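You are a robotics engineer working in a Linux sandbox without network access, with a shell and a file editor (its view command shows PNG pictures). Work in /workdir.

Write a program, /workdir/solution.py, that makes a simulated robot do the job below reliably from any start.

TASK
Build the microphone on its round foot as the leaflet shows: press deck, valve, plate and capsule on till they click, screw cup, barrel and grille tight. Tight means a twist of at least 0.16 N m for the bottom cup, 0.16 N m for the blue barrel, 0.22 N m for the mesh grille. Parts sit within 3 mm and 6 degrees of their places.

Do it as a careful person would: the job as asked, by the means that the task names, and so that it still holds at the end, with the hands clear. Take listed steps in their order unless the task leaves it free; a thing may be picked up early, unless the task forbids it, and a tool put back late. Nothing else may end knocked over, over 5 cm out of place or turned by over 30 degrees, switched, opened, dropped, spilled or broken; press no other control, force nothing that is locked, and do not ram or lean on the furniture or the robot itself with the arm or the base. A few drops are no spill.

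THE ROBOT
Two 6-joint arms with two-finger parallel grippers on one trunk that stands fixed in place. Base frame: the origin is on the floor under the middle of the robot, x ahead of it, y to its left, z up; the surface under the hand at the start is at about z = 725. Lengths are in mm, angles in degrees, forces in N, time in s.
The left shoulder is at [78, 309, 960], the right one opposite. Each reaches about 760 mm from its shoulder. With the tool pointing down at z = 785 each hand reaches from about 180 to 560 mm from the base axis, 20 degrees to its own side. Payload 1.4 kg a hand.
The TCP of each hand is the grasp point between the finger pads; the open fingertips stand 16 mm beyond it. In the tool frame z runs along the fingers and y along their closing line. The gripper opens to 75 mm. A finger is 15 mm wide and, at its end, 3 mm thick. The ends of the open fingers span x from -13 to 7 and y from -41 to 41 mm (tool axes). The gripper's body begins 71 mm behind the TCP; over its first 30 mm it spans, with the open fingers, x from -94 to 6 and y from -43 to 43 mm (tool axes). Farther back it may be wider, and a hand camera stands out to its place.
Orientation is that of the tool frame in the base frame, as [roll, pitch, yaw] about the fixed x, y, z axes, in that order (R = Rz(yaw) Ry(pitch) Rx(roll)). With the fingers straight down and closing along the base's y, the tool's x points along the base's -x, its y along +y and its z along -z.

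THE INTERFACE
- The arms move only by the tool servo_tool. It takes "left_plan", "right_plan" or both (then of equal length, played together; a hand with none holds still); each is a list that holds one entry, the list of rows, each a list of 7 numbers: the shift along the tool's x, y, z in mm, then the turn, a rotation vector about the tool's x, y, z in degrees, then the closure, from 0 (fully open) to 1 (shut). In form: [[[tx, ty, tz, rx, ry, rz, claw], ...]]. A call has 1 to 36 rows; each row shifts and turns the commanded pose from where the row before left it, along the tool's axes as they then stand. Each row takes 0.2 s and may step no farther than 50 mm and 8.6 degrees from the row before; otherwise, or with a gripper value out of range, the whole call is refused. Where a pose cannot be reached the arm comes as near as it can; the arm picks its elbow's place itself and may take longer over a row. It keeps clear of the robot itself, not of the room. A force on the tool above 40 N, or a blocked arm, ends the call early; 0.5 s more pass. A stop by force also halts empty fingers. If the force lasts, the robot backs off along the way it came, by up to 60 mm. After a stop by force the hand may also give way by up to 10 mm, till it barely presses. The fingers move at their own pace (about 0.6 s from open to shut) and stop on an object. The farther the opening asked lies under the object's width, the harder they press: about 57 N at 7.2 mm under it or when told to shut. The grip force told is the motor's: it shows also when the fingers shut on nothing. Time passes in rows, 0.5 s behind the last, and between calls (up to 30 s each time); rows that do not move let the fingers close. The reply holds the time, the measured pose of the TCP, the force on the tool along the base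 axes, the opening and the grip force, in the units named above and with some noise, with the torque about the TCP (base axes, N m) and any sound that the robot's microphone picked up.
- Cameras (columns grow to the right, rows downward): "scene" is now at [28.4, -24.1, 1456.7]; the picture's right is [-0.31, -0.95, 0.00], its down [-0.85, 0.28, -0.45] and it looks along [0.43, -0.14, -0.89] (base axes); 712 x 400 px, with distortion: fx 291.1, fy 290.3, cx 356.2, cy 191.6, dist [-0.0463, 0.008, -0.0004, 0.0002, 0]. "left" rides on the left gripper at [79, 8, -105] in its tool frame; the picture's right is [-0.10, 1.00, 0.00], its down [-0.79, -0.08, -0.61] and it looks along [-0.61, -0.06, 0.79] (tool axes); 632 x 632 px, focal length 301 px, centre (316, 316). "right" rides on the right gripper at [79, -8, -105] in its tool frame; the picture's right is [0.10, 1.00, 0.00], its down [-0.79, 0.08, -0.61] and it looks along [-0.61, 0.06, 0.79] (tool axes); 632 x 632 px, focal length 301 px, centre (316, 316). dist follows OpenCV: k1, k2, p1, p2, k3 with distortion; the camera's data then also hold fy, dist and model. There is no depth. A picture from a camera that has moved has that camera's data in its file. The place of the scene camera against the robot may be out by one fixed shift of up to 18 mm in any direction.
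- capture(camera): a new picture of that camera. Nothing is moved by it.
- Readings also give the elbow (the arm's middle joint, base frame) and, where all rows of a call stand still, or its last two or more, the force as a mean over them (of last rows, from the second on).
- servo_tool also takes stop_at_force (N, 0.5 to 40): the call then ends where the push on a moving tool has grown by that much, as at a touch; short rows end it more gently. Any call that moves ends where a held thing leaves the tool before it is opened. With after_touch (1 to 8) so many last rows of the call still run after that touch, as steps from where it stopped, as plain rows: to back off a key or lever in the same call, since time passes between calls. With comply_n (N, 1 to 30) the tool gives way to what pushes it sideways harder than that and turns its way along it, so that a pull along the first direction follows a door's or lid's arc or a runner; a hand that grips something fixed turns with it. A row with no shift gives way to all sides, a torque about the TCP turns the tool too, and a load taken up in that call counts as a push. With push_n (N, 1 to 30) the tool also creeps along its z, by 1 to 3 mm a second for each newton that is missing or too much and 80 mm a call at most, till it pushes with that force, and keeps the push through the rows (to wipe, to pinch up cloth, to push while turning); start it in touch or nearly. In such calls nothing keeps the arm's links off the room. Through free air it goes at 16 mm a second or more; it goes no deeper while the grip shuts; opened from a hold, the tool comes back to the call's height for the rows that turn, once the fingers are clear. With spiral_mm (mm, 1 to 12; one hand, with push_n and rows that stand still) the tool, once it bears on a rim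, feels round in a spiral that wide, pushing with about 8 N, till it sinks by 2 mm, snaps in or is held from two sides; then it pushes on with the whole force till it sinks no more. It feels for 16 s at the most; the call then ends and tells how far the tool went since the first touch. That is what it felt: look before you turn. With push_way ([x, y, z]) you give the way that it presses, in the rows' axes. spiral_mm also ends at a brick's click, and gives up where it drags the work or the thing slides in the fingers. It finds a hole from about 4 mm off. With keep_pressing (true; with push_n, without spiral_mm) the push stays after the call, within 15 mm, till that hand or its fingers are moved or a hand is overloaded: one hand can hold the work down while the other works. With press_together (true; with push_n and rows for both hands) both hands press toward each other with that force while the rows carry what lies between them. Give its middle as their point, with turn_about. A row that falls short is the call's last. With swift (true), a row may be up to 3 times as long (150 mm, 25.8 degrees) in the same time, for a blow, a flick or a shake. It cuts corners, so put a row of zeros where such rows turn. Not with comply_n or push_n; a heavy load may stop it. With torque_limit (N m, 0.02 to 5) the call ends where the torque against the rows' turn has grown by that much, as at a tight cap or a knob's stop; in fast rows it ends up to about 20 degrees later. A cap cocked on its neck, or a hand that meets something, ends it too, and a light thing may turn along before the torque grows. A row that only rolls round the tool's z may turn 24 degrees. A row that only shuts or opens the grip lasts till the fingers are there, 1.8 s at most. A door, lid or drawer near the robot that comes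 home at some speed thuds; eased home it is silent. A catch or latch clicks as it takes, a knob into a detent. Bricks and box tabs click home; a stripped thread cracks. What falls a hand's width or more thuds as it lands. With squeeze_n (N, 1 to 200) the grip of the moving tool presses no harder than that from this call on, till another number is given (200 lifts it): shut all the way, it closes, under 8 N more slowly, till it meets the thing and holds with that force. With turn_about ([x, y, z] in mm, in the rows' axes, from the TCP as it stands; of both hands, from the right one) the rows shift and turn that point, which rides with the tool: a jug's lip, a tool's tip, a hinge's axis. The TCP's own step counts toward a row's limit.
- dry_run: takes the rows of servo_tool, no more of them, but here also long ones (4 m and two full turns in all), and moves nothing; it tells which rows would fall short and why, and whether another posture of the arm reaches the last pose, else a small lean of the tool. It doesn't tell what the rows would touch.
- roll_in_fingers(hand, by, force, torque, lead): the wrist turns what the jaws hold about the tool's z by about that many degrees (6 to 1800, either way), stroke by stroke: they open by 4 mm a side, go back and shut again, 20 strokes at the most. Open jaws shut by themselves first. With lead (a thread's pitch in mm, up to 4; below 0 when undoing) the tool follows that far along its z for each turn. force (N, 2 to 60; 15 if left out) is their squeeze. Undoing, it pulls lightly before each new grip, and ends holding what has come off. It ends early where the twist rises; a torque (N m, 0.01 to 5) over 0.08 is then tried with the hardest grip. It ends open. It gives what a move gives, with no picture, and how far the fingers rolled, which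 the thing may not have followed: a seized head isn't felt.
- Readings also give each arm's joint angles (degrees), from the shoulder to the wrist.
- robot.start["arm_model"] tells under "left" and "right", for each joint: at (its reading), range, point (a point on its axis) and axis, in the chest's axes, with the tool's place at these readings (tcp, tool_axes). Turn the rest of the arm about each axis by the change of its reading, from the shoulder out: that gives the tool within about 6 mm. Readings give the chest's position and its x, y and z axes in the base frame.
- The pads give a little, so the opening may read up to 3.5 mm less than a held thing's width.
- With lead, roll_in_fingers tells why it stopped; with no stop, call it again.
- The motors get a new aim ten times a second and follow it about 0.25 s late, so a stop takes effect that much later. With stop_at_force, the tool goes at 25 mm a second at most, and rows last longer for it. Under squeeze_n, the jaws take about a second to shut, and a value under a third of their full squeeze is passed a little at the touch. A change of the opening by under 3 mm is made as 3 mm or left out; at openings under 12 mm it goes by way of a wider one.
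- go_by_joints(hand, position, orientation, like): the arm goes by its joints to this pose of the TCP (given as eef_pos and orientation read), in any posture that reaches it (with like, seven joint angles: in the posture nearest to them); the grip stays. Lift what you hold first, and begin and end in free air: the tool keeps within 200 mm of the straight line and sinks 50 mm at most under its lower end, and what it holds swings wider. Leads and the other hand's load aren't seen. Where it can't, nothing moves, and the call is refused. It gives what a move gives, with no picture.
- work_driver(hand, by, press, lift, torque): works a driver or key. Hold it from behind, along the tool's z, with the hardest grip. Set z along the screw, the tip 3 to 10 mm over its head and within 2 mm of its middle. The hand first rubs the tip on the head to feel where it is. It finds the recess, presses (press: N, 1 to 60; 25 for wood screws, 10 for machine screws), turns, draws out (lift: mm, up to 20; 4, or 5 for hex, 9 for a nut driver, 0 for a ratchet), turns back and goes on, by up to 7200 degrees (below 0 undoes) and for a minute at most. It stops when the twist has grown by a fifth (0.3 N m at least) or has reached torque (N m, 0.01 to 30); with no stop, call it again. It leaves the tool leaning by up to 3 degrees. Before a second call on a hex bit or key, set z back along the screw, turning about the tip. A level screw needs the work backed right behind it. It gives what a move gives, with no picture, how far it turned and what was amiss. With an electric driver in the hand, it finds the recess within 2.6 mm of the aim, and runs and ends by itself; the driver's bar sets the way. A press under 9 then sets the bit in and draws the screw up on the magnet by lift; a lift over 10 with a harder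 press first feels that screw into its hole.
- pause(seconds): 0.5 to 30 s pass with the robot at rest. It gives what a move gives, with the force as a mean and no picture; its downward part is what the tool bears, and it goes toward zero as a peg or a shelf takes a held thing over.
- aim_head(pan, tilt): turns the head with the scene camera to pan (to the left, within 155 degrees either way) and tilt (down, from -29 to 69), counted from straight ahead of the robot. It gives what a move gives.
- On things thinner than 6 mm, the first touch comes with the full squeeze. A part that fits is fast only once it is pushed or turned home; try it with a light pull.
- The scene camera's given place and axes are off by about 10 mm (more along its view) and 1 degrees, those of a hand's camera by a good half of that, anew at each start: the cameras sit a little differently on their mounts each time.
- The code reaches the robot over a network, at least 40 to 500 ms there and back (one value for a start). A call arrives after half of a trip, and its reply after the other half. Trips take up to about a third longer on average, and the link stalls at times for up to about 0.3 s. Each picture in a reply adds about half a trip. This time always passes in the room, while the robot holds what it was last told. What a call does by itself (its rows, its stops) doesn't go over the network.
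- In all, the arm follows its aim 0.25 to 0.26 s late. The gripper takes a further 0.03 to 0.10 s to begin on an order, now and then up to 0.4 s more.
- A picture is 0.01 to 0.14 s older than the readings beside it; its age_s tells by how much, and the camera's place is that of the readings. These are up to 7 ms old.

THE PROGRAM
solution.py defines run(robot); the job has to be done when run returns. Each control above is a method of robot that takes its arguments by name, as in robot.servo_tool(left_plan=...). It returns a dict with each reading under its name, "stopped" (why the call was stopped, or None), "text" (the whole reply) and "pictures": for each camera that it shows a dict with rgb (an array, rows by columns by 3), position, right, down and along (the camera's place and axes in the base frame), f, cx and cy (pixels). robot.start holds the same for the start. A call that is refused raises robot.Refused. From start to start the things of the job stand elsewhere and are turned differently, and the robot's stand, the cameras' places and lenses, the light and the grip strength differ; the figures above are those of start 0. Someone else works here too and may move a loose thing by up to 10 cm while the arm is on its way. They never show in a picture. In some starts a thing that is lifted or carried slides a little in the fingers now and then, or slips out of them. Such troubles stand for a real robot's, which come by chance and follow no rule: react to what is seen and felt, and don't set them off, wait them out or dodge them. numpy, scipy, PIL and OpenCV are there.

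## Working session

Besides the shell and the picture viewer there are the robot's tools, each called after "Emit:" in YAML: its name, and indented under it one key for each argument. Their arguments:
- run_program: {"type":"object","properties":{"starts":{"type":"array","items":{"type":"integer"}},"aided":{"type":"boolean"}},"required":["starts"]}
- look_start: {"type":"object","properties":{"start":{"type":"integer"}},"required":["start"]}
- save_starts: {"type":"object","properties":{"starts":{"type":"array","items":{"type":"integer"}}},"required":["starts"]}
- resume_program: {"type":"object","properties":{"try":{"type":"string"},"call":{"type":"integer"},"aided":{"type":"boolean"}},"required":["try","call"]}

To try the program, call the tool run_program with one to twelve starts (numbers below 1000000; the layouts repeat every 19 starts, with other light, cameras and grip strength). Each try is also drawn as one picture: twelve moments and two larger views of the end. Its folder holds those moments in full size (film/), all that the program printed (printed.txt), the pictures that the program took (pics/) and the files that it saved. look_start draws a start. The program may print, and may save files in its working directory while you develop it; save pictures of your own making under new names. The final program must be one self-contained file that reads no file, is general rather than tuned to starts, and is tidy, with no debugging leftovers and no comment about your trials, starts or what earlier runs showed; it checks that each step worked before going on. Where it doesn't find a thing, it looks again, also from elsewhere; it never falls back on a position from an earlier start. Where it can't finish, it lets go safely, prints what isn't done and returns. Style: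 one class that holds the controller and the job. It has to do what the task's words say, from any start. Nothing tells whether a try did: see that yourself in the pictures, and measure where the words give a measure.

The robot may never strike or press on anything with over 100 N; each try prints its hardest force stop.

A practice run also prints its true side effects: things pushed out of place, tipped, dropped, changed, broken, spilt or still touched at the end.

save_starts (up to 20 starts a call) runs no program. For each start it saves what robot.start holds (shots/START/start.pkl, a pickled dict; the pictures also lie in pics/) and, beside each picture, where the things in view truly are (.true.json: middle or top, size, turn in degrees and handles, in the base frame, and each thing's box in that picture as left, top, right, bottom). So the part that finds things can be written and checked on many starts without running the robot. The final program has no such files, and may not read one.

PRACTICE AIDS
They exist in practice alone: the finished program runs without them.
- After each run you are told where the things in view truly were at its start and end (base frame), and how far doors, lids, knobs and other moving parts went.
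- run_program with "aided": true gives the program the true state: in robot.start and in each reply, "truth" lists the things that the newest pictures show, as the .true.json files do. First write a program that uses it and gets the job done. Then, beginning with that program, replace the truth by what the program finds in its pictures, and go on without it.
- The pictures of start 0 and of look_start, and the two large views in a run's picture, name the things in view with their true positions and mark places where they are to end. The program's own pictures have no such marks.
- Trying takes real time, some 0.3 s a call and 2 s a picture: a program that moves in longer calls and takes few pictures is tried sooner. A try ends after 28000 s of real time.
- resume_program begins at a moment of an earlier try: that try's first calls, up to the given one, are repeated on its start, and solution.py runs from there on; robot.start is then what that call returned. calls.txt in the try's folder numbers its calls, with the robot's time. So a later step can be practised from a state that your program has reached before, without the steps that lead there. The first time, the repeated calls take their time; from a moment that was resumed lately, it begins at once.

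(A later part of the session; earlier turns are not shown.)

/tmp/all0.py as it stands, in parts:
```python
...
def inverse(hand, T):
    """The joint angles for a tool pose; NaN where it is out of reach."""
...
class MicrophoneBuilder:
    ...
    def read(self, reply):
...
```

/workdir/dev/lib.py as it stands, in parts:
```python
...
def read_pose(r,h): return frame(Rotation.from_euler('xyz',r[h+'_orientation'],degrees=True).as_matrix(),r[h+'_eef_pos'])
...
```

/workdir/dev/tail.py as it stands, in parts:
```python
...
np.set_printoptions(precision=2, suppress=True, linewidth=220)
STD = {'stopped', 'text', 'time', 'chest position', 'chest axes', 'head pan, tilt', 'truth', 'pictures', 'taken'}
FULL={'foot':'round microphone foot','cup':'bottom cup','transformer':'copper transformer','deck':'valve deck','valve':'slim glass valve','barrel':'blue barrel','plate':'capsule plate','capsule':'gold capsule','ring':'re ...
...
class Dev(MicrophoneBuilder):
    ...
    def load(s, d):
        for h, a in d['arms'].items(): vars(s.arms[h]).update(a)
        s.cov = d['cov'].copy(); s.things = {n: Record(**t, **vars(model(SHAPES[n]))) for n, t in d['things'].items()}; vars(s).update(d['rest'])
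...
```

```bash
cd /workdir; sed -i "s/'taken'}/'taken', 'stops so far'}/" dev/tail.py; grep -v "None {'stops so far': .}$" runs/010_start8/printed.txt | cut -c1-230 | head -120
```

```text
board [ 0.35 -7.36  0.  ]
== surveyed call 19 t 24.6
   plan plate 5.1s right rank 0 slant 0 steep 0 open 61 cost 14 -> up 250,-340
   look 21 r right 0.91/1/0.0 grill 0.30/5/0.0! capsu 0.81/2/0.4 plate 0.78/1/0.4
   look 23 r right 0.90/1/0.0 grill 0.38/12/0.0! capsu 0.79/2/0.5 plate 0.77/1/0.3
   settle r 5 calls miss 0.60 [-0.36 -0.27 -0.4 ] [-0.06  0.03 -0.23] t 50.4
   grip r (0, 200) 37.2 60.2 t 52.0
   look 34 r right 0.84/8/0.0 grill 0.32/18/0.0! capsu 0.82/17/2.0 plate 0.71/0/1.1
   look 36 r right 0.87/6/0.0 winds 0.46/27/0.0! grill 0.29/6/0.0! plate 0.68/2/0.2
   settle r 1 calls miss 0.72 [-0.06  0.37 -0.58] [0.1  0.08 0.12] t 65.6
   grip r (54.8,) 55.2 0.0 t 68.5
   look 45 r right 0.92/0/0.0 winds 0.65/28/0.0! grill 0.23/1/0.0! plate 0.68/0/0.8
   truth plate [256.0, -336.0, 736.0] yaw 121.0 tilt 0 [725.0, 748.0] {} | est [ 251.56 -341.12  736.5 ] tilt 0.0
site [285. -30. 725.]
   look 47 r right 0.88/1/0.0 foot 0.70/4/0.9
   look 49 r right 0.83/1/0.0 foot 0.66/5/2.4
   settle r 6 calls miss 2.09 [-0.6   1.3   1.52] [ 0.13 -0.03  0.04] t 89.9
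   grip r (0, 200) 25.5 59.7 t 91.5
   look 62 r right 0.75/6/0.0 foot 0.62/0/1.2
   look 64 r right 0.76/6/0.0 foot 0.63/0/0.1
   settle r 2 calls miss 0.73 [ 0.57 -0.26  0.3 ] [-0.14 -0.01  0.03] t 104.2
   grip r (41.2,) 41.5 0.1 t 107.7
   look 74 r right 0.86/1/0.0 foot 0.66/8/1.5
   truth foot [284.0, -27.0, 749.0] yaw -75.0 tilt 0 [725.0, 774.0] {} | est [285.49 -30.25 749.5 ] tilt 0.1
== foot call 74 t 109.6
   plan cup 1.1s left rank 0 slant 0 steep 0 open 69 cost 16 fit
   look 76 l left 0.85/1/0.0 card 0.62/21/3.4 barre 0.14/10/0.0! trans 0.67/8/0.9 cup 0.57/5/0.8
   look 78 l left 0.90/0/0.0 card 0.59/15/1.3 barre 0.09/16/0.0! trans 0.63/6/0.5 cup 0.58/3/0.3
   settle l 1 calls miss 0.27 [0.19 0.18 0.07] [0.07 0.06 0.01] t 122.5
   grip l (0, 200) 45.8 60.0 t 124.1
   look 85 l left 0.81/5/0.0 card 0.59/31/0.0! barre 0.12/4/0.0! trans 0.57/29/0.0! cup 0.57/1/0.9
   truth cup [406.0, 127.0, 789.0] yaw -90.0 tilt 2 [774.0, 804.0] {} | est [404.9  125.21 791.7 ] tilt 1.7
== cup_held call 85 t 126.0
   watch right True 1.5s dist 286 slope 14 bearing 89 q [ -2.06  29.95  30.07  27.9   50.75 -24.73]
   look 89 l left 0.81/11/0.0 grill 0.25/2/0.0! valve 0.40/29/0.0! foot 0.88/9/1.4 cup 0.62/0/0.7
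   look 90 r right 0.90/1/0.0 winds 0.88/9/4.8 grill 0.13/2/0.0! foot 0.69/6/1.3 cup 0.48/3/1.0
   settle l 6 calls miss 1.58 [-0.59  1.04 -0.91] [0.24 0.18 0.21] t 148.7
   look 100 l left 0.81/8/0.0 grill 0.25/15/0.0! valve 0.42/31/0.0! foot 0.82/8/0.6 cup 0.59/1/0.2
   look 101 r right 0.90/1/0.0 winds 0.90/10/0.9 grill 0.15/3/0.0! foot 0.67/7/0.5 cup 0.49/3/0.5
   settle l 6 calls miss 1.70 [ 0.75  1.01 -1.12] [0.12 0.05 0.  ] t 156.7
   rel over cup [ 0.66 -1.1  10.72] tilt [-0.13  0.  ] t 156.7 F [-2.7  3.3 -0.4] [0.01, 0.0, 0.0] w 45.8
   truth cup [284.0, -27.0, 789.0] yaw -65.0 tilt 1 [775.0, 804.0] {} | est [283.04 -31.06 790.12] tilt 0.3
   truth foot [284.0, -27.0, 749.0] yaw -75.0 tilt 0 [725.0, 774.0] {} | est [283.93 -30.05 749.5 ] tilt 0.2
== cup_over call 107 t 156.7
   rel down cup [0.58 1.04 8.04] tilt [-0.41 -0.06] t 158.8 F [-1.5  1.6  0.4] [0.06, 0.03, 0.0] w 45.8
   rel push 3 cup [-0.22  2.16  4.17] tilt [-0.08 -0.86] t 160.8 F [-1.2 -2.5  2.4] [0.7, 0.11, 0.01] w 45.8
      aim-q [ 0.39  1.15  0.49 -0.33  0.45  0.52]
   rel push 6 cup [-0.38  2.62  3.58] tilt [-0.05 -1.  ] t 162.8 F [ 0.3 -2.7  6.3] [0.83, 0.11, -0.03] w 45.8
      aim-q [ 0.38  1.93  0.83 -0.66  0.92  0.64]
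   truth cup [284.0, -27.0, 784.0] yaw -65.0 tilt 0 [770.0, 798.0] {} | est [285.8  -28.69 782.99] tilt 1.2
   truth foot [284.0, -27.0, 750.0] yaw -75.0 tilt 0 [725.0, 774.0] {} | est [283.93 -30.05 749.5 ] tilt 0.2
   stroke 0 True turned -149 aim-q [-0.32 -0.4   1.48 -0.8  -0.04  1.33]
   rel stroke cup [0.92 0.73 3.15] tilt [-0.75 -0.6 ] t 169.4 F [ 2.  -1.9  3.2] [-0.22, 0.12, 0.07] w 45.8
   truth cup [284.0, -27.0, 783.0] yaw 146.0 tilt 0 [769.0, 797.0] {} | est [282.86 -30.1  782.55] tilt 0.7
   truth foot [284.0, -27.0, 749.0] yaw -75.0 tilt 0 [725.0, 774.0] {} | est [283.93 -30.05 749.5 ] tilt 0.2
   grip l (57,) 56.8 0.0 t 171.6
   settle l 2 calls miss 1.09 [0.22 1.02 0.32] [0.27 0.3  0.09] t 179.7
   grip l (0,) 46.3 59.9 t 181.3
   stroke 1 True turned -150 aim-q [-0.12 -0.79  1.04  0.34  0.41  0.42]
   rel stroke cup [ 0.22 -0.36  2.05] tilt [-0.07 -1.16] t 187.4 F [ 3.5 -5.1  2.5] [0.4, 0.37, 0.08] w 46.3
   truth cup [284.0, -27.0, 782.0] yaw 0.0 tilt 0 [768.0, 796.0] {} | est [284.02 -29.4  781.45] tilt 1.1
   truth foot [284.0, -27.0, 749.0] yaw -75.0 tilt 0 [725.0, 774.0] {} | est [283.93 -30.05 749.5 ] tilt 0.2
   grip l (57,) 57.3 0.0 t 189.7
   settle l 2 calls miss 1.85 [-0.79 -1.56 -0.6 ] [-0.06 -0.05 -0.61] t 197.6
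   grip l (0,) 45.6 60.2 t 199.2
   stroke 2 True turned -149 aim-q [-0.19 -0.81  1.42 -0.98 -0.14  1.56]
   rel stroke cup [ 0.28 -0.07  4.62] tilt [-0.44  0.04] t 205.4 F [ 3.5 -2.9  2. ] [-0.19, 0.19, 0.07] w 45.6
   truth cup [284.0, -27.0, 782.0] yaw -146.0 tilt 0 [768.0, 796.0] {} | est [283.69 -29.88 784.02] tilt 0.3
   truth foot [284.0, -27.0, 749.0] yaw -75.0 tilt 0 [725.0, 774.0] {} | est [283.93 -30.05 749.5 ] tilt 0.2
   grip l (57,) 56.6 0.0 t 207.6
   settle l 2 calls miss 1.91 [ 1.2  -1.37  0.58] [-0.29 -0.22 -0.21] t 215.6
   grip l (0,) 45.9 59.5 t 217.4
   stroke 3 True turned -149 aim-q [-0.36 -0.92  1.14 -0.69  0.25  1.25]
   rel stroke cup [-0.82 -1.41  4.64] tilt [-0.17 -0.49] t 223.6 F [ 2.8 -2.8  1.8] [-0.11, 0.09, 0.07] w 45.8
   truth cup [284.0, -27.0, 781.0] yaw 77.0 tilt 0 [767.0, 795.0] {} | est [285.37 -29.25 784.05] tilt 0.4
   truth foot [284.0, -27.0, 749.0] yaw -75.0 tilt 0 [725.0, 774.0] {} | est [283.93 -30.05 749.5 ] tilt 0.2
   grip l (57,) 56.8 0.0 t 225.8
   settle l 2 calls miss 1.02 [-0.95 -0.22 -0.3 ] [ 0.16  0.04 -0.3 ] t 233.7
   grip l (0,) 46.1 60.1 t 235.3
   stroke 4 True turned -149 aim-q [-0.17 -0.85  1.15 -0.25  0.12  1.64]
   rel stroke cup [0.43 0.49 6.2 ] tilt [-0.17 -0.35] t 241.7 F [ 2.  -2.6  1.7] [-0.15, 0.15, 0.07] w 46.1
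   truth cup [284.0, -27.0, 781.0] yaw -66.0 tilt 0 [767.0, 795.0] {} | est [283.25 -30.16 785.6 ] tilt 0.2
   truth foot [284.0, -27.0, 749.0] yaw -75.0 tilt 0 [725.0, 774.0] {} | est [283.93 -30.05 749.5 ] tilt 0.2
   grip l (57,) 57.1 0.1 t 243.7
   settle l 1 calls miss 0.38 [-0.33  0.09 -0.16] [ 0.05 -0.05 -0.11] t 250.6
   grip l (0,) 45.6 59.9 t 252.2
   stroke 5 True turned -149 aim-q [-0.3  -0.61  0.94  0.    0.29  1.34]
   rel stroke cup [-0.1  -0.39  6.62] tilt [ 0.13 -0.65] t 258.5 F [ 2.1 -1.1  1.8] [-0.08, 0.16, 0.07] w 45.6
   truth cup [284.0, -27.0, 780.0] yaw 147.0 tilt 0 [766.0, 794.0] {} | est [284.14 -29.61 786.02] tilt 0.6
   truth foot [284.0, -27.0, 749.0] yaw -75.0 tilt 0 [725.0, 774.0] {} | est [283.93 -30.05 749.5 ] tilt 0.2
   grip l (57,) 56.6 0.0 t 260.8
   settle l 2 calls miss 1.90 [-0.21  0.43 -1.84] [ 0.19  0.16 -0.1 ] t 268.7
   grip l (0,) 45.8 60.0 t 270.3
   stroke 6 True turned -149 aim-q [-0.19 -0.35  1.5  -1.25 -0.68  1.13]
   rel stroke cup [0.6  0.71 8.49] tilt [-0.68 -0.62] t 276.6 F [ 2.6 -4.4  4.1] [0.37, 0.25, 0.09] w 45.8
   truth cup [284.0, -27.0, 779.0] yaw 1.0 tilt 0 [765.0, 793.0] {} | est [283.11 -30.26 787.89] tilt 0.7
   truth foot [284.0, -27.0, 749.0] yaw -75.0 tilt 0 [725.0, 774.0] {} | est [283.93 -30.05 749.5 ] tilt 0.2
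   grip l (57,) 56.8 0.1 t 278.9
   settle l 2 calls miss 1.00 [-0.41 -0.89  0.21] [-0.12  0.   -0.21] t 287.1
   grip l (0,) 45.4 60.6 t 288.7
   ! 184 servo_tool 293.6 stopped in row 12 (left hand): the torque grew by the amount asked; the commanded pose is now the measured one {'stopped in row 12 (left hand)': 'the torque grew by the amount asked; the commanded pose is
   stroke 7 False turned -73 aim-q [0. 0. 0. 0. 0. 0.]
   rel stroke cup [-0.1  -1.18  9.32] tilt [-0.21 -0.07] t 293.6 F [-0.8 -0.1 -0.5] [-0.01, -0.02, 0.02] w 45.4
   truth cup [284.0, -27.0, 779.0] yaw -66.0 tilt 0 [765.0, 793.0] {} | est [283.07 -29.06 788.72] tilt 0.2
   truth foot [284.0, -27.0, 749.0] yaw -76.0 tilt 0 [725.0, 774.0] {} | est [283.93 -30.05 749.5 ] tilt 0.2
   rel eased cup [-0.9  -2.02 10.26] tilt [-0.02  0.04] t 294.9 F [-0.9  1.6 -0.5] [-0.02, -0.03, -0.02] w 45.4
   grip l (59,) 59.4 0.0 t 296.0
   grip l (59,) 59.4 0.0 t 296.9
   look 190 l left 0.88/1/0.0 foot 0.82/15/2.2 cup 0.54/14/6.2
   look 191 r right 0.91/2/0.0 winds 0.85/9/0.8 grill 0.16/1/0.0! foot 0.62/5/0.5 cup 0.58/21/3.8
   rel left cup [-0.31 -0.44  1.12] tilt [0.64 0.65] t 298.6
   truth cup [284.0, -27.0, 779.0] yaw -66.0 tilt 0 [765.0, 793.0] {} | est [283.9  -29.   780.53] tilt 0.9
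   truth foot [284.0, -27.0, 749.0] yaw -76.0 tilt 0 [725.0, 774.0] {} | est [284.12 -29.32 749.51] tilt 0.2
== cup_done call 191 t 298.6
   plan transformer 2.3s left rank 1 slant 0 steep 1 open 50 cost 21 fit
   look 194 l left 0.85/1/0.0 card 0.58/21/1.4 barre 0.13/6/0.0! deck 0.51/17/1.3 trans 0.74/1/0.2
   look 196 l left 0.84/1/0.0 card 0.60/14/0.7 barre 0.15/3/0.0! deck 0.51/22/1.1 trans 0.75/2/0.4
   settle l 6 calls miss 2.28 [ 0.62 -1.22  1.82] [-0.23 -0.27 -0.11] t 320.7
   grip l (0, 200) 26.4 60.1 t 321.8
   look 208 l left 0.70/37/0.0! card 0.63/11/0.8 barre 0.14/5/0.0! deck 0.70/11/0.9 trans 0.77/2/3.1
```

```bash
cd /workdir; grep -v "None {'stops so far': .}$" runs/010_start0/printed.txt | cut -c1-600 | sed -n 1,75p
```

```text
board [ 2.13 -9.16  0.  ]
== surveyed call 19 t 23.3
   plan capsule 4.7s right rank 2 slant 98 steep 2 open 52 cost 26 -> LIE 244,-259
   look 21 r right 0.87/2/0.0 deck 0.64/5/1.0 capsu 0.72/0/0.9
   look 23 r right 0.83/1/0.0 capsu 0.71/0/0.9
   settle r 6 calls miss 2.83 [0.69 2.66 0.67] [ 0.47 -0.34  0.21] t 49.2
   grip r (0, 200) 28.5 56.9 t 50.8
   look 35 r right 0.80/13/0.0 deck 0.66/36/0.0! capsu 0.62/1/1.3
   look 37 r right 0.70/10/0.0 winds 0.58/12/4.2 grill 0.52/13/3.0 capsu 0.66/0/0.6
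   settle r 6 calls miss 2.57 [ 1.2   0.91 -1.88] [ 0.34 -0.1   0.08] t 66.2
   grip r (45.8,) 45.5 0.0 t 69.0
   look 51 r right 0.82/5/0.0 winds 0.59/8/1.5 grill 0.50/8/1.0 capsu 0.65/4/3.1
   truth capsule [254.0, -229.0, 733.0] yaw 159.0 tilt 98 [721.0, 744.0] {} | est [ 253.4  -239.56  732.75] tilt 98.0
site [285. -30. 725.]
   look 53 l left 0.90/4/0.0 foot 0.64/8/1.7
   look 55 l left 0.87/4/0.0 foot 0.62/1/1.0
   settle l 6 calls miss 2.28 [ 1.16 -0.51  1.9 ] [-0.   -0.25 -0.04] t 87.7
   grip l (0, 200) 25.5 56.8 t 89.2
   ! 66 servo_tool 91.4 stopped in row 5 (left hand): the arm was blocked; the commanded pose is now the measured one {'stops so far': 1, 'stopped in row 5 (left hand)': 'the arm was blocked; the commanded pose is now the measured one'}
   look 68 l left 0.75/4/0.0 deck 0.33/41/0.0! valve 0.23/15/0.0! foot 0.35/4/4.3
   look 72 l left 0.77/5/0.0 foot 0.40/1/0.8
   settle l 6 calls miss 3.60 [-0.5   3.15 -0.65] [0.49 0.24 0.21] t 111.3
   ! 84 servo_tool 115.0 None {'left hand out of reach, approached as far as the arm can': "row 1 (row 1: the arm can't take that pose from this posture; short by 0.0 mm and 4.0 degrees)", 'stops so far': 1}
   grip l (41.2,) 41.4 0.0 t 115.0
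   look 86 l left 0.84/4/0.0 foot 0.64/10/3.6
   truth foot [286.0, -28.0, 749.0] yaw 74.0 tilt 0 [725.0, 774.0] {} | est [286.71 -32.66 749.51] tilt 0.1
== foot call 86 t 116.9
   plan cup 0.9s left rank 0 slant 0 steep 0 open 69 cost 17 fit
   look 89 l left 0.93/1/0.0 card 0.59/37/0.0! barre 0.61/24/2.3 deck 0.53/7/0.9 cup 0.70/3/1.4
   look 91 l left 0.91/1/0.0 card 0.53/14/1.1 barre 0.55/4/0.3 deck 0.52/4/0.3 cup 0.64/2/0.4
   settle l 2 calls miss 0.56 [-0.35 -0.16  0.41] [-0.01 -0.02  0.02] t 130.0
   grip l (0, 200) 45.9 56.8 t 131.5
   look 99 l left 0.85/3/0.0 card 0.59/18/1.0 barre 0.61/19/1.0 deck 0.50/11/0.9 cup 0.60/1/2.0
   truth cup [453.0, 196.0, 792.0] yaw -91.0 tilt 2 [777.0, 806.0] {} | est [451.88 190.01 793.8 ] tilt 0.9
== cup_held call 99 t 133.3
   watch right True 2.1s dist 346 slope 10 bearing 85 q [  3.49  24.94  41.97  32.97  25.59 -61.54]
   look 102 l left 0.82/3/0.0 barre 0.57/13/2.1 capsu 0.89/3/1.3 foot 0.81/9/3.0 cup 0.65/0/0.2
   look 103 r right 0.80/4/0.0 winds 0.57/16/2.6 capsu 0.63/21/2.0 grill 0.53/13/0.9 foot 0.66/5/1.0
   settle l 6 calls miss 1.23 [ 0.26  0.72 -0.98] [-0.12 -0.07 -0.04] t 154.2
   look 113 l left 0.80/3/0.0 capsu 0.87/4/0.7 grill 0.68/1/0.5 foot 0.84/3/0.3 cup 0.64/0/0.0
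   look 114 r right 0.80/2/0.0 winds 0.56/15/0.5 capsu 0.64/11/0.5 grill 0.54/17/0.5 foot 0.62/1/0.1 cup 0.30/3/1.1
   settle l 6 calls miss 1.20 [ 0.29 -0.53  0.99] [-0.21 -0.13 -0.11] t 161.7
   rel over cup [-0.62 -0.28  8.62] tilt [0.22 0.11] t 161.7 F [ 0.5 -0.5 -2.3] [0.01, -0.04, 0.04] w 45.9
   truth cup [286.0, -28.0, 787.0] yaw -85.0 tilt 1 [772.0, 801.0] {} | est [285.32 -35.59 788.02] tilt 0.1
   truth foot [286.0, -28.0, 749.0] yaw 74.0 tilt 0 [725.0, 774.0] {} | est [285.73 -36.2  749.5 ] tilt 0.2
== cup_over call 120 t 161.7
   rel down cup [0.21 0.67 4.89] tilt [-0.3  -0.38] t 163.6 F [ 2.1 -4.   0.7] [0.63, -0.03, 0.02] w 45.9
   rel push 3 cup [-0.48  1.6   4.12] tilt [-0.15 -0.61] t 165.4 F [ 3.2 -4.8  3.6] [0.49, 0.0, 0.04] w 45.9
      aim-q [-0.05  0.32  0.95 -0.41  0.54  0.57]
   rel push 6 cup [-1.02  1.55  3.65] tilt [-0.06 -0.64] t 167.3 F [ 1.5 -3.7  5.2] [0.51, 0.0, 0.02] w 45.9
      aim-q [-0.06  1.12  1.3  -0.64  1.09  0.62]
   truth cup [286.0, -28.0, 784.0] yaw -85.0 tilt 0 [770.0, 798.0] {} | est [286.94 -34.99 783.05] tilt 0.8
   truth foot [286.0, -28.0, 749.0] yaw 74.0 tilt 0 [725.0, 774.0] {} | est [285.73 -36.2  749.5 ] tilt 0.2
   ! 128 roll_in_fingers 205.2 the arm has no room for the strokes {'stops so far': 1, 'fingers rolled': 174.0, 'strokes': 5}
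   TEXT time: 205.2 | left_eef_pos: [281.4, -41.2, 778.3] | left_orientation: [176.5, 1.4, 13.9] | left_force: [1.6, -2.5, -0.6] | left_torque: [-0.01, 0.01, 0.07] | left_gripper_width: 46.2 | left_gripper_force: 22.4 | left_joint angles: [62.1, 37.2, 0.0, 103.3, 36.5, 87.8, -103.8] | left_elbow: [144.0, 140.9, 1170.0] | right_eef_pos: [273.1, -248.0, 762.2] | right_orientation: [157.6, 16.9, -120.3] | right_force: [1.2, 0.2, 0.6] | right_torque: [
   rel rolled cup [-0.65 -5.21 -5.85] tilt [ 0.28 -0.77] t 205.2 F [ 1.6 -2.5 -0.6] [-0.01, 0.01, 0.07] w 46.2
   truth cup [286.0, -29.0, 783.0] yaw 107.0 tilt 0 [769.0, 797.0] {} | est [290.73 -34.2  773.56] tilt 0.8
   truth foot [286.0, -29.0, 749.0] yaw 74.0 tilt 0 [725.0, 774.0] {} | est [285.73 -36.2  749.5 ] tilt 0.2
   rel eased cup [-0.65 -5.21 -5.85] tilt [ 0.28 -0.77] t 205.2 F [ 1.6 -2.5 -0.6] [-0.01, 0.01, 0.07] w 46.2
   grip l (59,) 59.2 0.1 t 206.5
   grip l (59,) 59.2 0.1 t 207.3
   look 133 l left 0.82/1/0.0 foot 0.72/14/2.1 cup 0.22/7/0.0!
   look 134 r right 0.80/1/0.0 winds 0.52/7/0.5 capsu 0.63/5/0.3 grill 0.61/6/0.2 foot 0.76/2/0.2 cup 0.31/10/2.7
   rel left cup [-0.54 -5.08 -8.29] tilt [0.43 2.7 ] t 208.9
   truth cup [286.0, -29.0, 783.0] yaw 107.0 tilt 0 [769.0, 797.0] {} | est [289.87 -34.24 771.11] tilt 2.9
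   truth foot [286.0, -29.0, 749.0] yaw 74.0 tilt 0 [725.0, 774.0] {} | est [285.82 -35.92 749.51] tilt 0.2
== cup_done call 134 t 208.9
   plan transformer 1.0s left rank 1 slant 0 steep 0 open 50 cost 29 fit
   look 137 l left 0.88/1/0.0 valve 0.44/7/0.0! card 0.56/13/1.9 deck 0.57/9/1.0 trans 0.77/1/1.1
   look 139 l left 0.87/1/0.0 valve 0.41/15/0.0! card 0.55/26/0.0! trans 0.81/4/2.9
   settle l 6 calls miss 4.18 [ 2.77 -1.26  2.86] [-0.11 -0.83  0.04] t 227.9
   grip l (0, 200) 26.6 56.8 t 229.5
   look 151 l left 0.80/8/0.0 valve 0.43/11/0.0! card 0.53/12/0.7 trans 0.84/5/5.1
   truth transformer [569.0, 207.0, 792.0] yaw -157.0 tilt 1 [781.0, 804.0] {} | est [570.02 201.89 796.35] tilt 1.2
== transformer_held call 151 t 231.3
```

```bash
cd /workdir; cat > /tmp/s1.py <<'EOF'
exec(open('/workdir/dev/lib.py').read())
L=pickle.load(open(glob.glob(f'/workdir/runs/{sys.argv[1]}/log.pkl')[0],'rb')); h=sys.argv[2]
last=None
for i in range(int(sys.argv[3]),int(sys.argv[4])):
    n,k,o,st=L[i]
    if n=='capture': print(i,'capture'); continue
    q=inverse(h,read_pose(o,h)); aim=st['arms'][h]['aim']
    if last is not None: print(i,f"{o['time']:.1f}",len(k.get(h+'_plan',[[]])[0]),'daim',aim-last[1],'dq',q-last[0],'aim-q',aim-q)
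    last=q,aim
EOF
python /tmp/s1.py 010_start8 left 86 108;  python /tmp/s1.py 010_start8 left 192 207; python /tmp/s1.py 010_start0 right 20 50
```

```text
87 132.7 9 daim [-24.09  -2.     4.77  -3.02  -2.01 -49.83] dq [-23.79  -1.98   3.01  -1.88  -0.69 -48.4 ] aim-q [-0.16 -1.86  0.41  0.15 -0.65 -0.97]
88 137.2 0 daim [0. 0. 0. 0. 0. 0.] dq [-0.03 -0.09  0.21 -0.14 -0.   -0.33] aim-q [-0.14 -1.78  0.2   0.28 -0.65 -0.65]
89 capture
90 capture
91 140.0 3 daim [-0.22  0.2   1.41 -1.99  0.12  0.01] dq [-0.06 -0.01  0.31 -0.59 -0.01 -0.06] aim-q [-0.3  -1.56  1.3  -1.12 -0.52 -0.57]
92 141.1 2 daim [-0.08 -1.37  1.13 -1.09  0.    0.  ] dq [-0.03 -0.88  1.43 -1.48  0.04 -0.05] aim-q [-0.36 -2.05  1.   -0.73 -0.56 -0.53]
93 142.2 2 daim [-0.06 -0.38  0.   -0.08  0.    0.  ] dq [-0.13 -0.14  0.26 -0.33 -0.08  0.07] aim-q [-0.29 -2.3   0.74 -0.49 -0.48 -0.59]
94 143.2 2 daim [ 0.51 -0.18 -1.32  1.1   0.    0.  ] dq [ 0.06 -0.16  0.04  0.05  0.07 -0.04] aim-q [ 0.16 -2.31 -0.62  0.56 -0.55 -0.55]
95 144.3 2 daim [ 0.   -0.03 -0.25  0.    0.    0.  ] dq [ 0.03 -0.15 -0.08  0.09 -0.    0.03] aim-q [ 0.13 -2.19 -0.78  0.47 -0.55 -0.58]
96 145.4 2 daim [-0.49  1.12 -0.18  0.    0.    0.  ] dq [-0.11  0.03  0.01 -0.1  -0.07 -0.01] aim-q [-0.25 -1.09 -0.97  0.58 -0.47 -0.57]
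97 146.5 2 daim [ 0.53  0.08 -0.19  0.    0.    0.  ] dq [ 0.21 -0.06 -0.28 -0.01  0.06  0.01] aim-q [ 0.07 -0.95 -0.87  0.59 -0.53 -0.57]
98 147.6 2 daim [-0.58  0.13  1.17  0.06  0.    0.  ] dq [-0.24  0.08 -0.09  0.01  0.   -0.04] aim-q [-0.27 -0.9   0.39  0.64 -0.53 -0.53]
99 148.7 2 daim [0.56 0.06 0.15 0.06 0.   0.  ] dq [ 0.07 -0.03  0.08 -0.04 -0.    0.07] aim-q [ 0.21 -0.81  0.47  0.75 -0.53 -0.61]
100 capture
101 capture
102 151.3 2 daim [ 0.    0.18  0.45 -1.49  1.12  0.  ] dq [ 0.16 -0.02  0.09 -0.08  0.14 -0.14] aim-q [ 0.05 -0.6   0.83 -0.67  0.45 -0.47]
103 152.4 2 daim [-0.59  0.2   0.37 -0.4   0.    0.  ] dq [-0.26  0.05  0.71 -0.76 -0.    0.04] aim-q [-0.28 -0.44  0.48 -0.31  0.45 -0.51]
104 153.5 2 daim [ 0.56  0.17 -1.39  1.31  0.    0.  ] dq [ 0.12  0.04 -0.07  0.1   0.07  0.02] aim-q [ 0.16 -0.31 -0.84  0.9   0.37 -0.53]
105 154.6 2 daim [ 0.    0.13 -0.22  0.2  -1.11  0.  ] dq [ 0.02 -0.08 -0.12  0.34 -0.14 -0.09] aim-q [ 0.14 -0.09 -0.94  0.76 -0.6  -0.44]
106 155.7 2 daim [ 0.    0.21 -0.12 -1.12  0.    0.  ] dq [ 0.06  0.12 -0.13 -0.13 -0.01  0.06] aim-q [ 0.08 -0.01 -0.93 -0.24 -0.6  -0.51]
107 156.7 2 daim [-0.54  0.1   0.    0.    0.    0.  ] dq [-0.24 -0.05 -0.    0.06  0.   -0.04] aim-q [-0.23  0.15 -0.92 -0.29 -0.6  -0.47]
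193 307.2 15 daim [ 43.95   3.83  -3.7    1.62   1.3  -20.02] dq [ 43.65   2.46  -3.96   0.8    1.91 -19.37] aim-q [ 0.32  1.41  0.34  0.87 -0.54 -0.72]
194 capture
195 310.0 5 daim [ 0.05  3.08  2.92 -7.21  1.19  0.  ] dq [ 0.09  3.15  2.61 -5.67  0.1  -0.11] aim-q [ 0.28  1.33  0.66 -0.67  0.55 -0.62]
196 capture
197 312.0 3 daim [ 0.11  1.22  0.12 -1.32  0.01  0.08] dq [ 0.01  1.05  0.53 -1.38  0.01  0.01] aim-q [ 0.37  1.51  0.25 -0.61  0.56 -0.55]
198 313.1 2 daim [ 0.07  1.3  -1.23 -0.73  0.    0.  ] dq [ 0.09  1.6  -0.07 -0.34  0.04 -0.01] aim-q [ 0.35  1.21 -0.92 -1.01  0.52 -0.54]
199 314.2 2 daim [-0.49  0.21  1.19 -0.93 -1.09  0.  ] dq [-0.16  0.02  0.17 -1.49 -0.14 -0.06] aim-q [ 0.03  1.4   0.1  -0.45 -0.43 -0.48]
200 315.3 2 daim [0.56 0.34 0.   1.21 0.   0.  ] dq [ 0.14  0.16  0.02 -0.08  0.    0.04] aim-q [ 0.44  1.58  0.08  0.84 -0.44 -0.53]
201 316.4 2 daim [-0.49  0.2   0.    0.26  0.    0.  ] dq [-0.15  0.54  0.03  0.42  0.03 -0.05] aim-q [ 0.1   1.24  0.04  0.68 -0.47 -0.48]
202 317.4 2 daim [ 0.56 -1.31 -1.17 -1.14  0.    0.  ] dq [ 0.17  0.01 -0.47  0.06 -0.01 -0.03] aim-q [ 0.49 -0.09 -0.65 -0.52 -0.46 -0.45]
203 318.5 2 daim [-0.52 -0.3   1.47 -0.17  0.    0.  ] dq [-0.07  0.02  0.48 -0.4  -0.1   0.03] aim-q [ 0.05 -0.4   0.34 -0.29 -0.36 -0.48]
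204 319.6 2 daim [ 0.   -0.32 -1.18  1.2   1.14  0.  ] dq [-0.04 -0.02 -0.11  0.42  0.21  0.06] aim-q [ 0.09 -0.7  -0.73  0.49  0.57 -0.54]
205 320.7 2 daim [ 0.49 -0.3   0.   -1.22  0.    0.  ] dq [ 0.12 -0.   -0.06 -0.14  0.09 -0.08] aim-q [ 0.46 -0.99 -0.67 -0.59  0.48 -0.46]
206 321.8 1 daim [0. 0. 0. 0. 0. 0.] dq [ 0.12  0.01 -0.05  0.04  0.    0.02] aim-q [ 0.34 -1.   -0.62 -0.63  0.48 -0.48]
21 capture
22 39.2 5 daim [-0.1   3.74  3.35 -5.67  0.03  0.1 ] dq [ 0.08  4.04  1.52 -5.3  -0.12 -0.32] aim-q [ 0.19  1.18  0.4  -0.69 -0.44 -0.3 ]
23 capture
24 40.9 3 daim [-0.6   1.18  0.4  -1.5   1.16  1.19] dq [-0.27  0.76  0.41 -1.72  0.24  0.13] aim-q [-0.13  1.6   0.39 -0.46  0.48  0.76]
25 42.0 2 daim [ 0.6   1.45 -1.21 -0.56 -1.13  0.25] dq [ 0.3   1.89 -0.16 -0.14 -0.12  0.31] aim-q [ 0.16  1.17 -0.66 -0.88 -0.53  0.7 ]
26 43.0 2 daim [-0.58  0.14  1.22 -0.9   0.    0.  ] dq [-0.24 -0.09  0.15 -1.26 -0.03  0.05] aim-q [-0.17  1.4   0.41 -0.52 -0.5   0.66]
27 44.0 2 daim [0.56 0.39 0.   0.   0.   0.  ] dq [ 0.22  0.11  0.43 -0.45 -0.04  0.12] aim-q [ 0.17  1.69 -0.03 -0.07 -0.46  0.54]
28 45.0 2 daim [-0.55  0.3  -1.48  1.46  0.    0.  ] dq [-0.19  0.46 -0.17  0.65 -0.07  0.02] aim-q [-0.19  1.52 -1.34  0.73 -0.39  0.52]
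29 46.1 2 daim [ 0.54 -1.14 -0.22 -1.17  1.15 -1.03] dq [ 0.23  0.15 -1.11  0.18  0.22 -0.07] aim-q [ 0.12  0.23 -0.46 -0.61  0.54 -0.44]
30 47.1 2 daim [-0.59 -0.26  1.88 -0.31  0.    0.  ] dq [-0.29 -0.09  0.77 -0.59 -0.04  0.01] aim-q [-0.17  0.06  0.65 -0.33  0.58 -0.45]
31 48.2 2 daim [ 0.59 -0.17  0.08  1.24  0.    0.  ] dq [ 0.29 -0.01  0.05  0.09  0.05 -0.11] aim-q [ 0.13 -0.1   0.67  0.81  0.53 -0.33]
32 49.2 2 daim [-0.58 -0.16  0.    0.14 -1.1   0.  ] dq [-0.29 -0.03  0.05  0.58 -0.14  0.02] aim-q [-0.16 -0.22  0.63  0.37 -0.43 -0.35]
33 50.8 1 daim [0. 0. 0. 0. 0. 0.] dq [-0.01  0.03 -0.03  0.19 -0.08  0.09] aim-q [-0.15 -0.25  0.66  0.18 -0.35 -0.44]
34 52.6 6 daim [-0.19 -6.15 -3.91  8.94 -0.08 -0.08] dq [-0.14 -4.5  -2.71  8.94  0.01 -0.2 ] aim-q [-0.2  -1.9  -0.54  0.18 -0.44 -0.32]
35 capture
36 56.0 10 daim [-20.19 -31.66  59.18 -27.23  -0.22 -19.77] dq [-20.18 -32.66  58.06 -26.56  -0.2  -19.98] aim-q [-0.21 -0.91  0.57 -0.49 -0.46 -0.11]
37 capture
38 58.0 4 daim [ -0.55   7.61   2.45 -10.21   2.17  -0.65] dq [-0.58  5.89  2.23 -9.52  1.29 -0.52] aim-q [-0.18  0.81  0.79 -1.17  0.43 -0.25]
39 59.0 2 daim [ 0.5   0.98  0.27 -1.52 -1.35  0.  ] dq [ 0.06  1.08  0.24 -1.67 -0.08 -0.05] aim-q [ 0.26  0.71  0.82 -1.02 -0.85 -0.2 ]
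40 60.1 2 daim [ 0.    0.79  0.13 -0.88 -0.26  1.06] dq [ 0.26  0.23  0.4  -0.83 -0.22  0.35] aim-q [ 0.    1.27  0.56 -1.07 -0.89  0.51]
41 61.1 2 daim [-0.68  0.92 -1.3  -0.5   0.    0.  ] dq [-0.33  0.49 -0.65  0.66 -0.05  0.18] aim-q [-0.34  1.69 -0.09 -2.23 -0.84  0.33]
42 62.1 2 daim [ 0.54  0.48  1.49 -1.1   0.   -1.11] dq [ 0.39  0.04  0.06 -0.09 -0.28 -0.01] aim-q [-0.2   2.13  1.34 -3.24 -0.56 -0.76]
43 63.1 2 daim [-0.73  0.44  0.34 -1.01  1.25 -0.25] dq [-0.3  -0.01  0.12 -0.2   0.21 -0.2 ] aim-q [-0.63  2.58  1.55 -4.06  0.49 -0.81]
44 64.2 2 daim [ 0.    0.45  0.22 -0.84  0.    0.  ] dq [ 0.07  0.03 -0.01 -0.01 -0.14  0.06] aim-q [-0.7   3.    1.79 -4.88  0.63 -0.88]
45 65.2 2 daim [-0.06  0.42  0.24 -0.83  0.17  0.  ] dq [ 0.03  0.07  0.02 -0.09  0.    0.03] aim-q [-0.8   3.35  2.01 -5.62  0.8  -0.91]
46 66.2 2 daim [-0.09  0.36  0.22 -0.75  0.17  0.  ] dq [ 0.   -0.06  0.3  -0.17 -0.07  0.  ] aim-q [-0.89  3.77  1.93 -6.2   1.04 -0.91]
47 67.1 1 daim [ 0.    0.13  0.06 -0.2   0.2   0.  ] dq [ 0.03  0.01  0.03 -0.11 -0.07  0.03] aim-q [-0.92  3.89  1.96 -6.29  1.31 -0.94]
48 68.0 1 daim [ 0.   -1.33 -0.06  1.4  -1.4  -0.  ] dq [-0.09 -0.23  0.05 -0.25 -0.16 -0.1 ] aim-q [-0.83  2.79  1.85 -4.65  0.06 -0.84]
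49 69.0 1 daim [0. 0. 0. 0. 0. 0.] dq [-0.13 -0.04 -0.02 -1.11 -1.52 -0.29] aim-q [-0.69  2.83  1.87 -3.54  1.58 -0.54]
```

```bash
cd /workdir; ls; ls src dev runs | head -150; wc -l src/*.py
```

```text
dev
pics
runs
shots
solution.py
src
start0
dev:
ba.py
base0.py
base1.py
build.py
ed.py
exp1.py
fake.py
lib.py
off.py
p_head.py
shapes.py
tail.py
vis.py
viz.py

runs:
002_start0
003_start0
004_start0
005_start0
006_start0
007_start0
008_start0
008_start12
008_start3
008_start7
009_start1
009_start10
009_start11
009_start13
009_start14
009_start15
009_start2
009_start4
009_start5
009_start6
009_start8
009_start9
010_start0
010_start13
010_start5
010_start8

src:
a_geo.py
b_solid.py
c_parts.py
d_vision.py
m_est.py
n_move.py
o_plan.py
p_hand.py
r_job.py
  203 src/a_geo.py
  111 src/b_solid.py
  116 src/c_parts.py
  146 src/d_vision.py
  204 src/m_est.py
  169 src/n_move.py
  120 src/o_plan.py
  159 src/p_hand.py
   46 src/r_job.py
 1274 total
```

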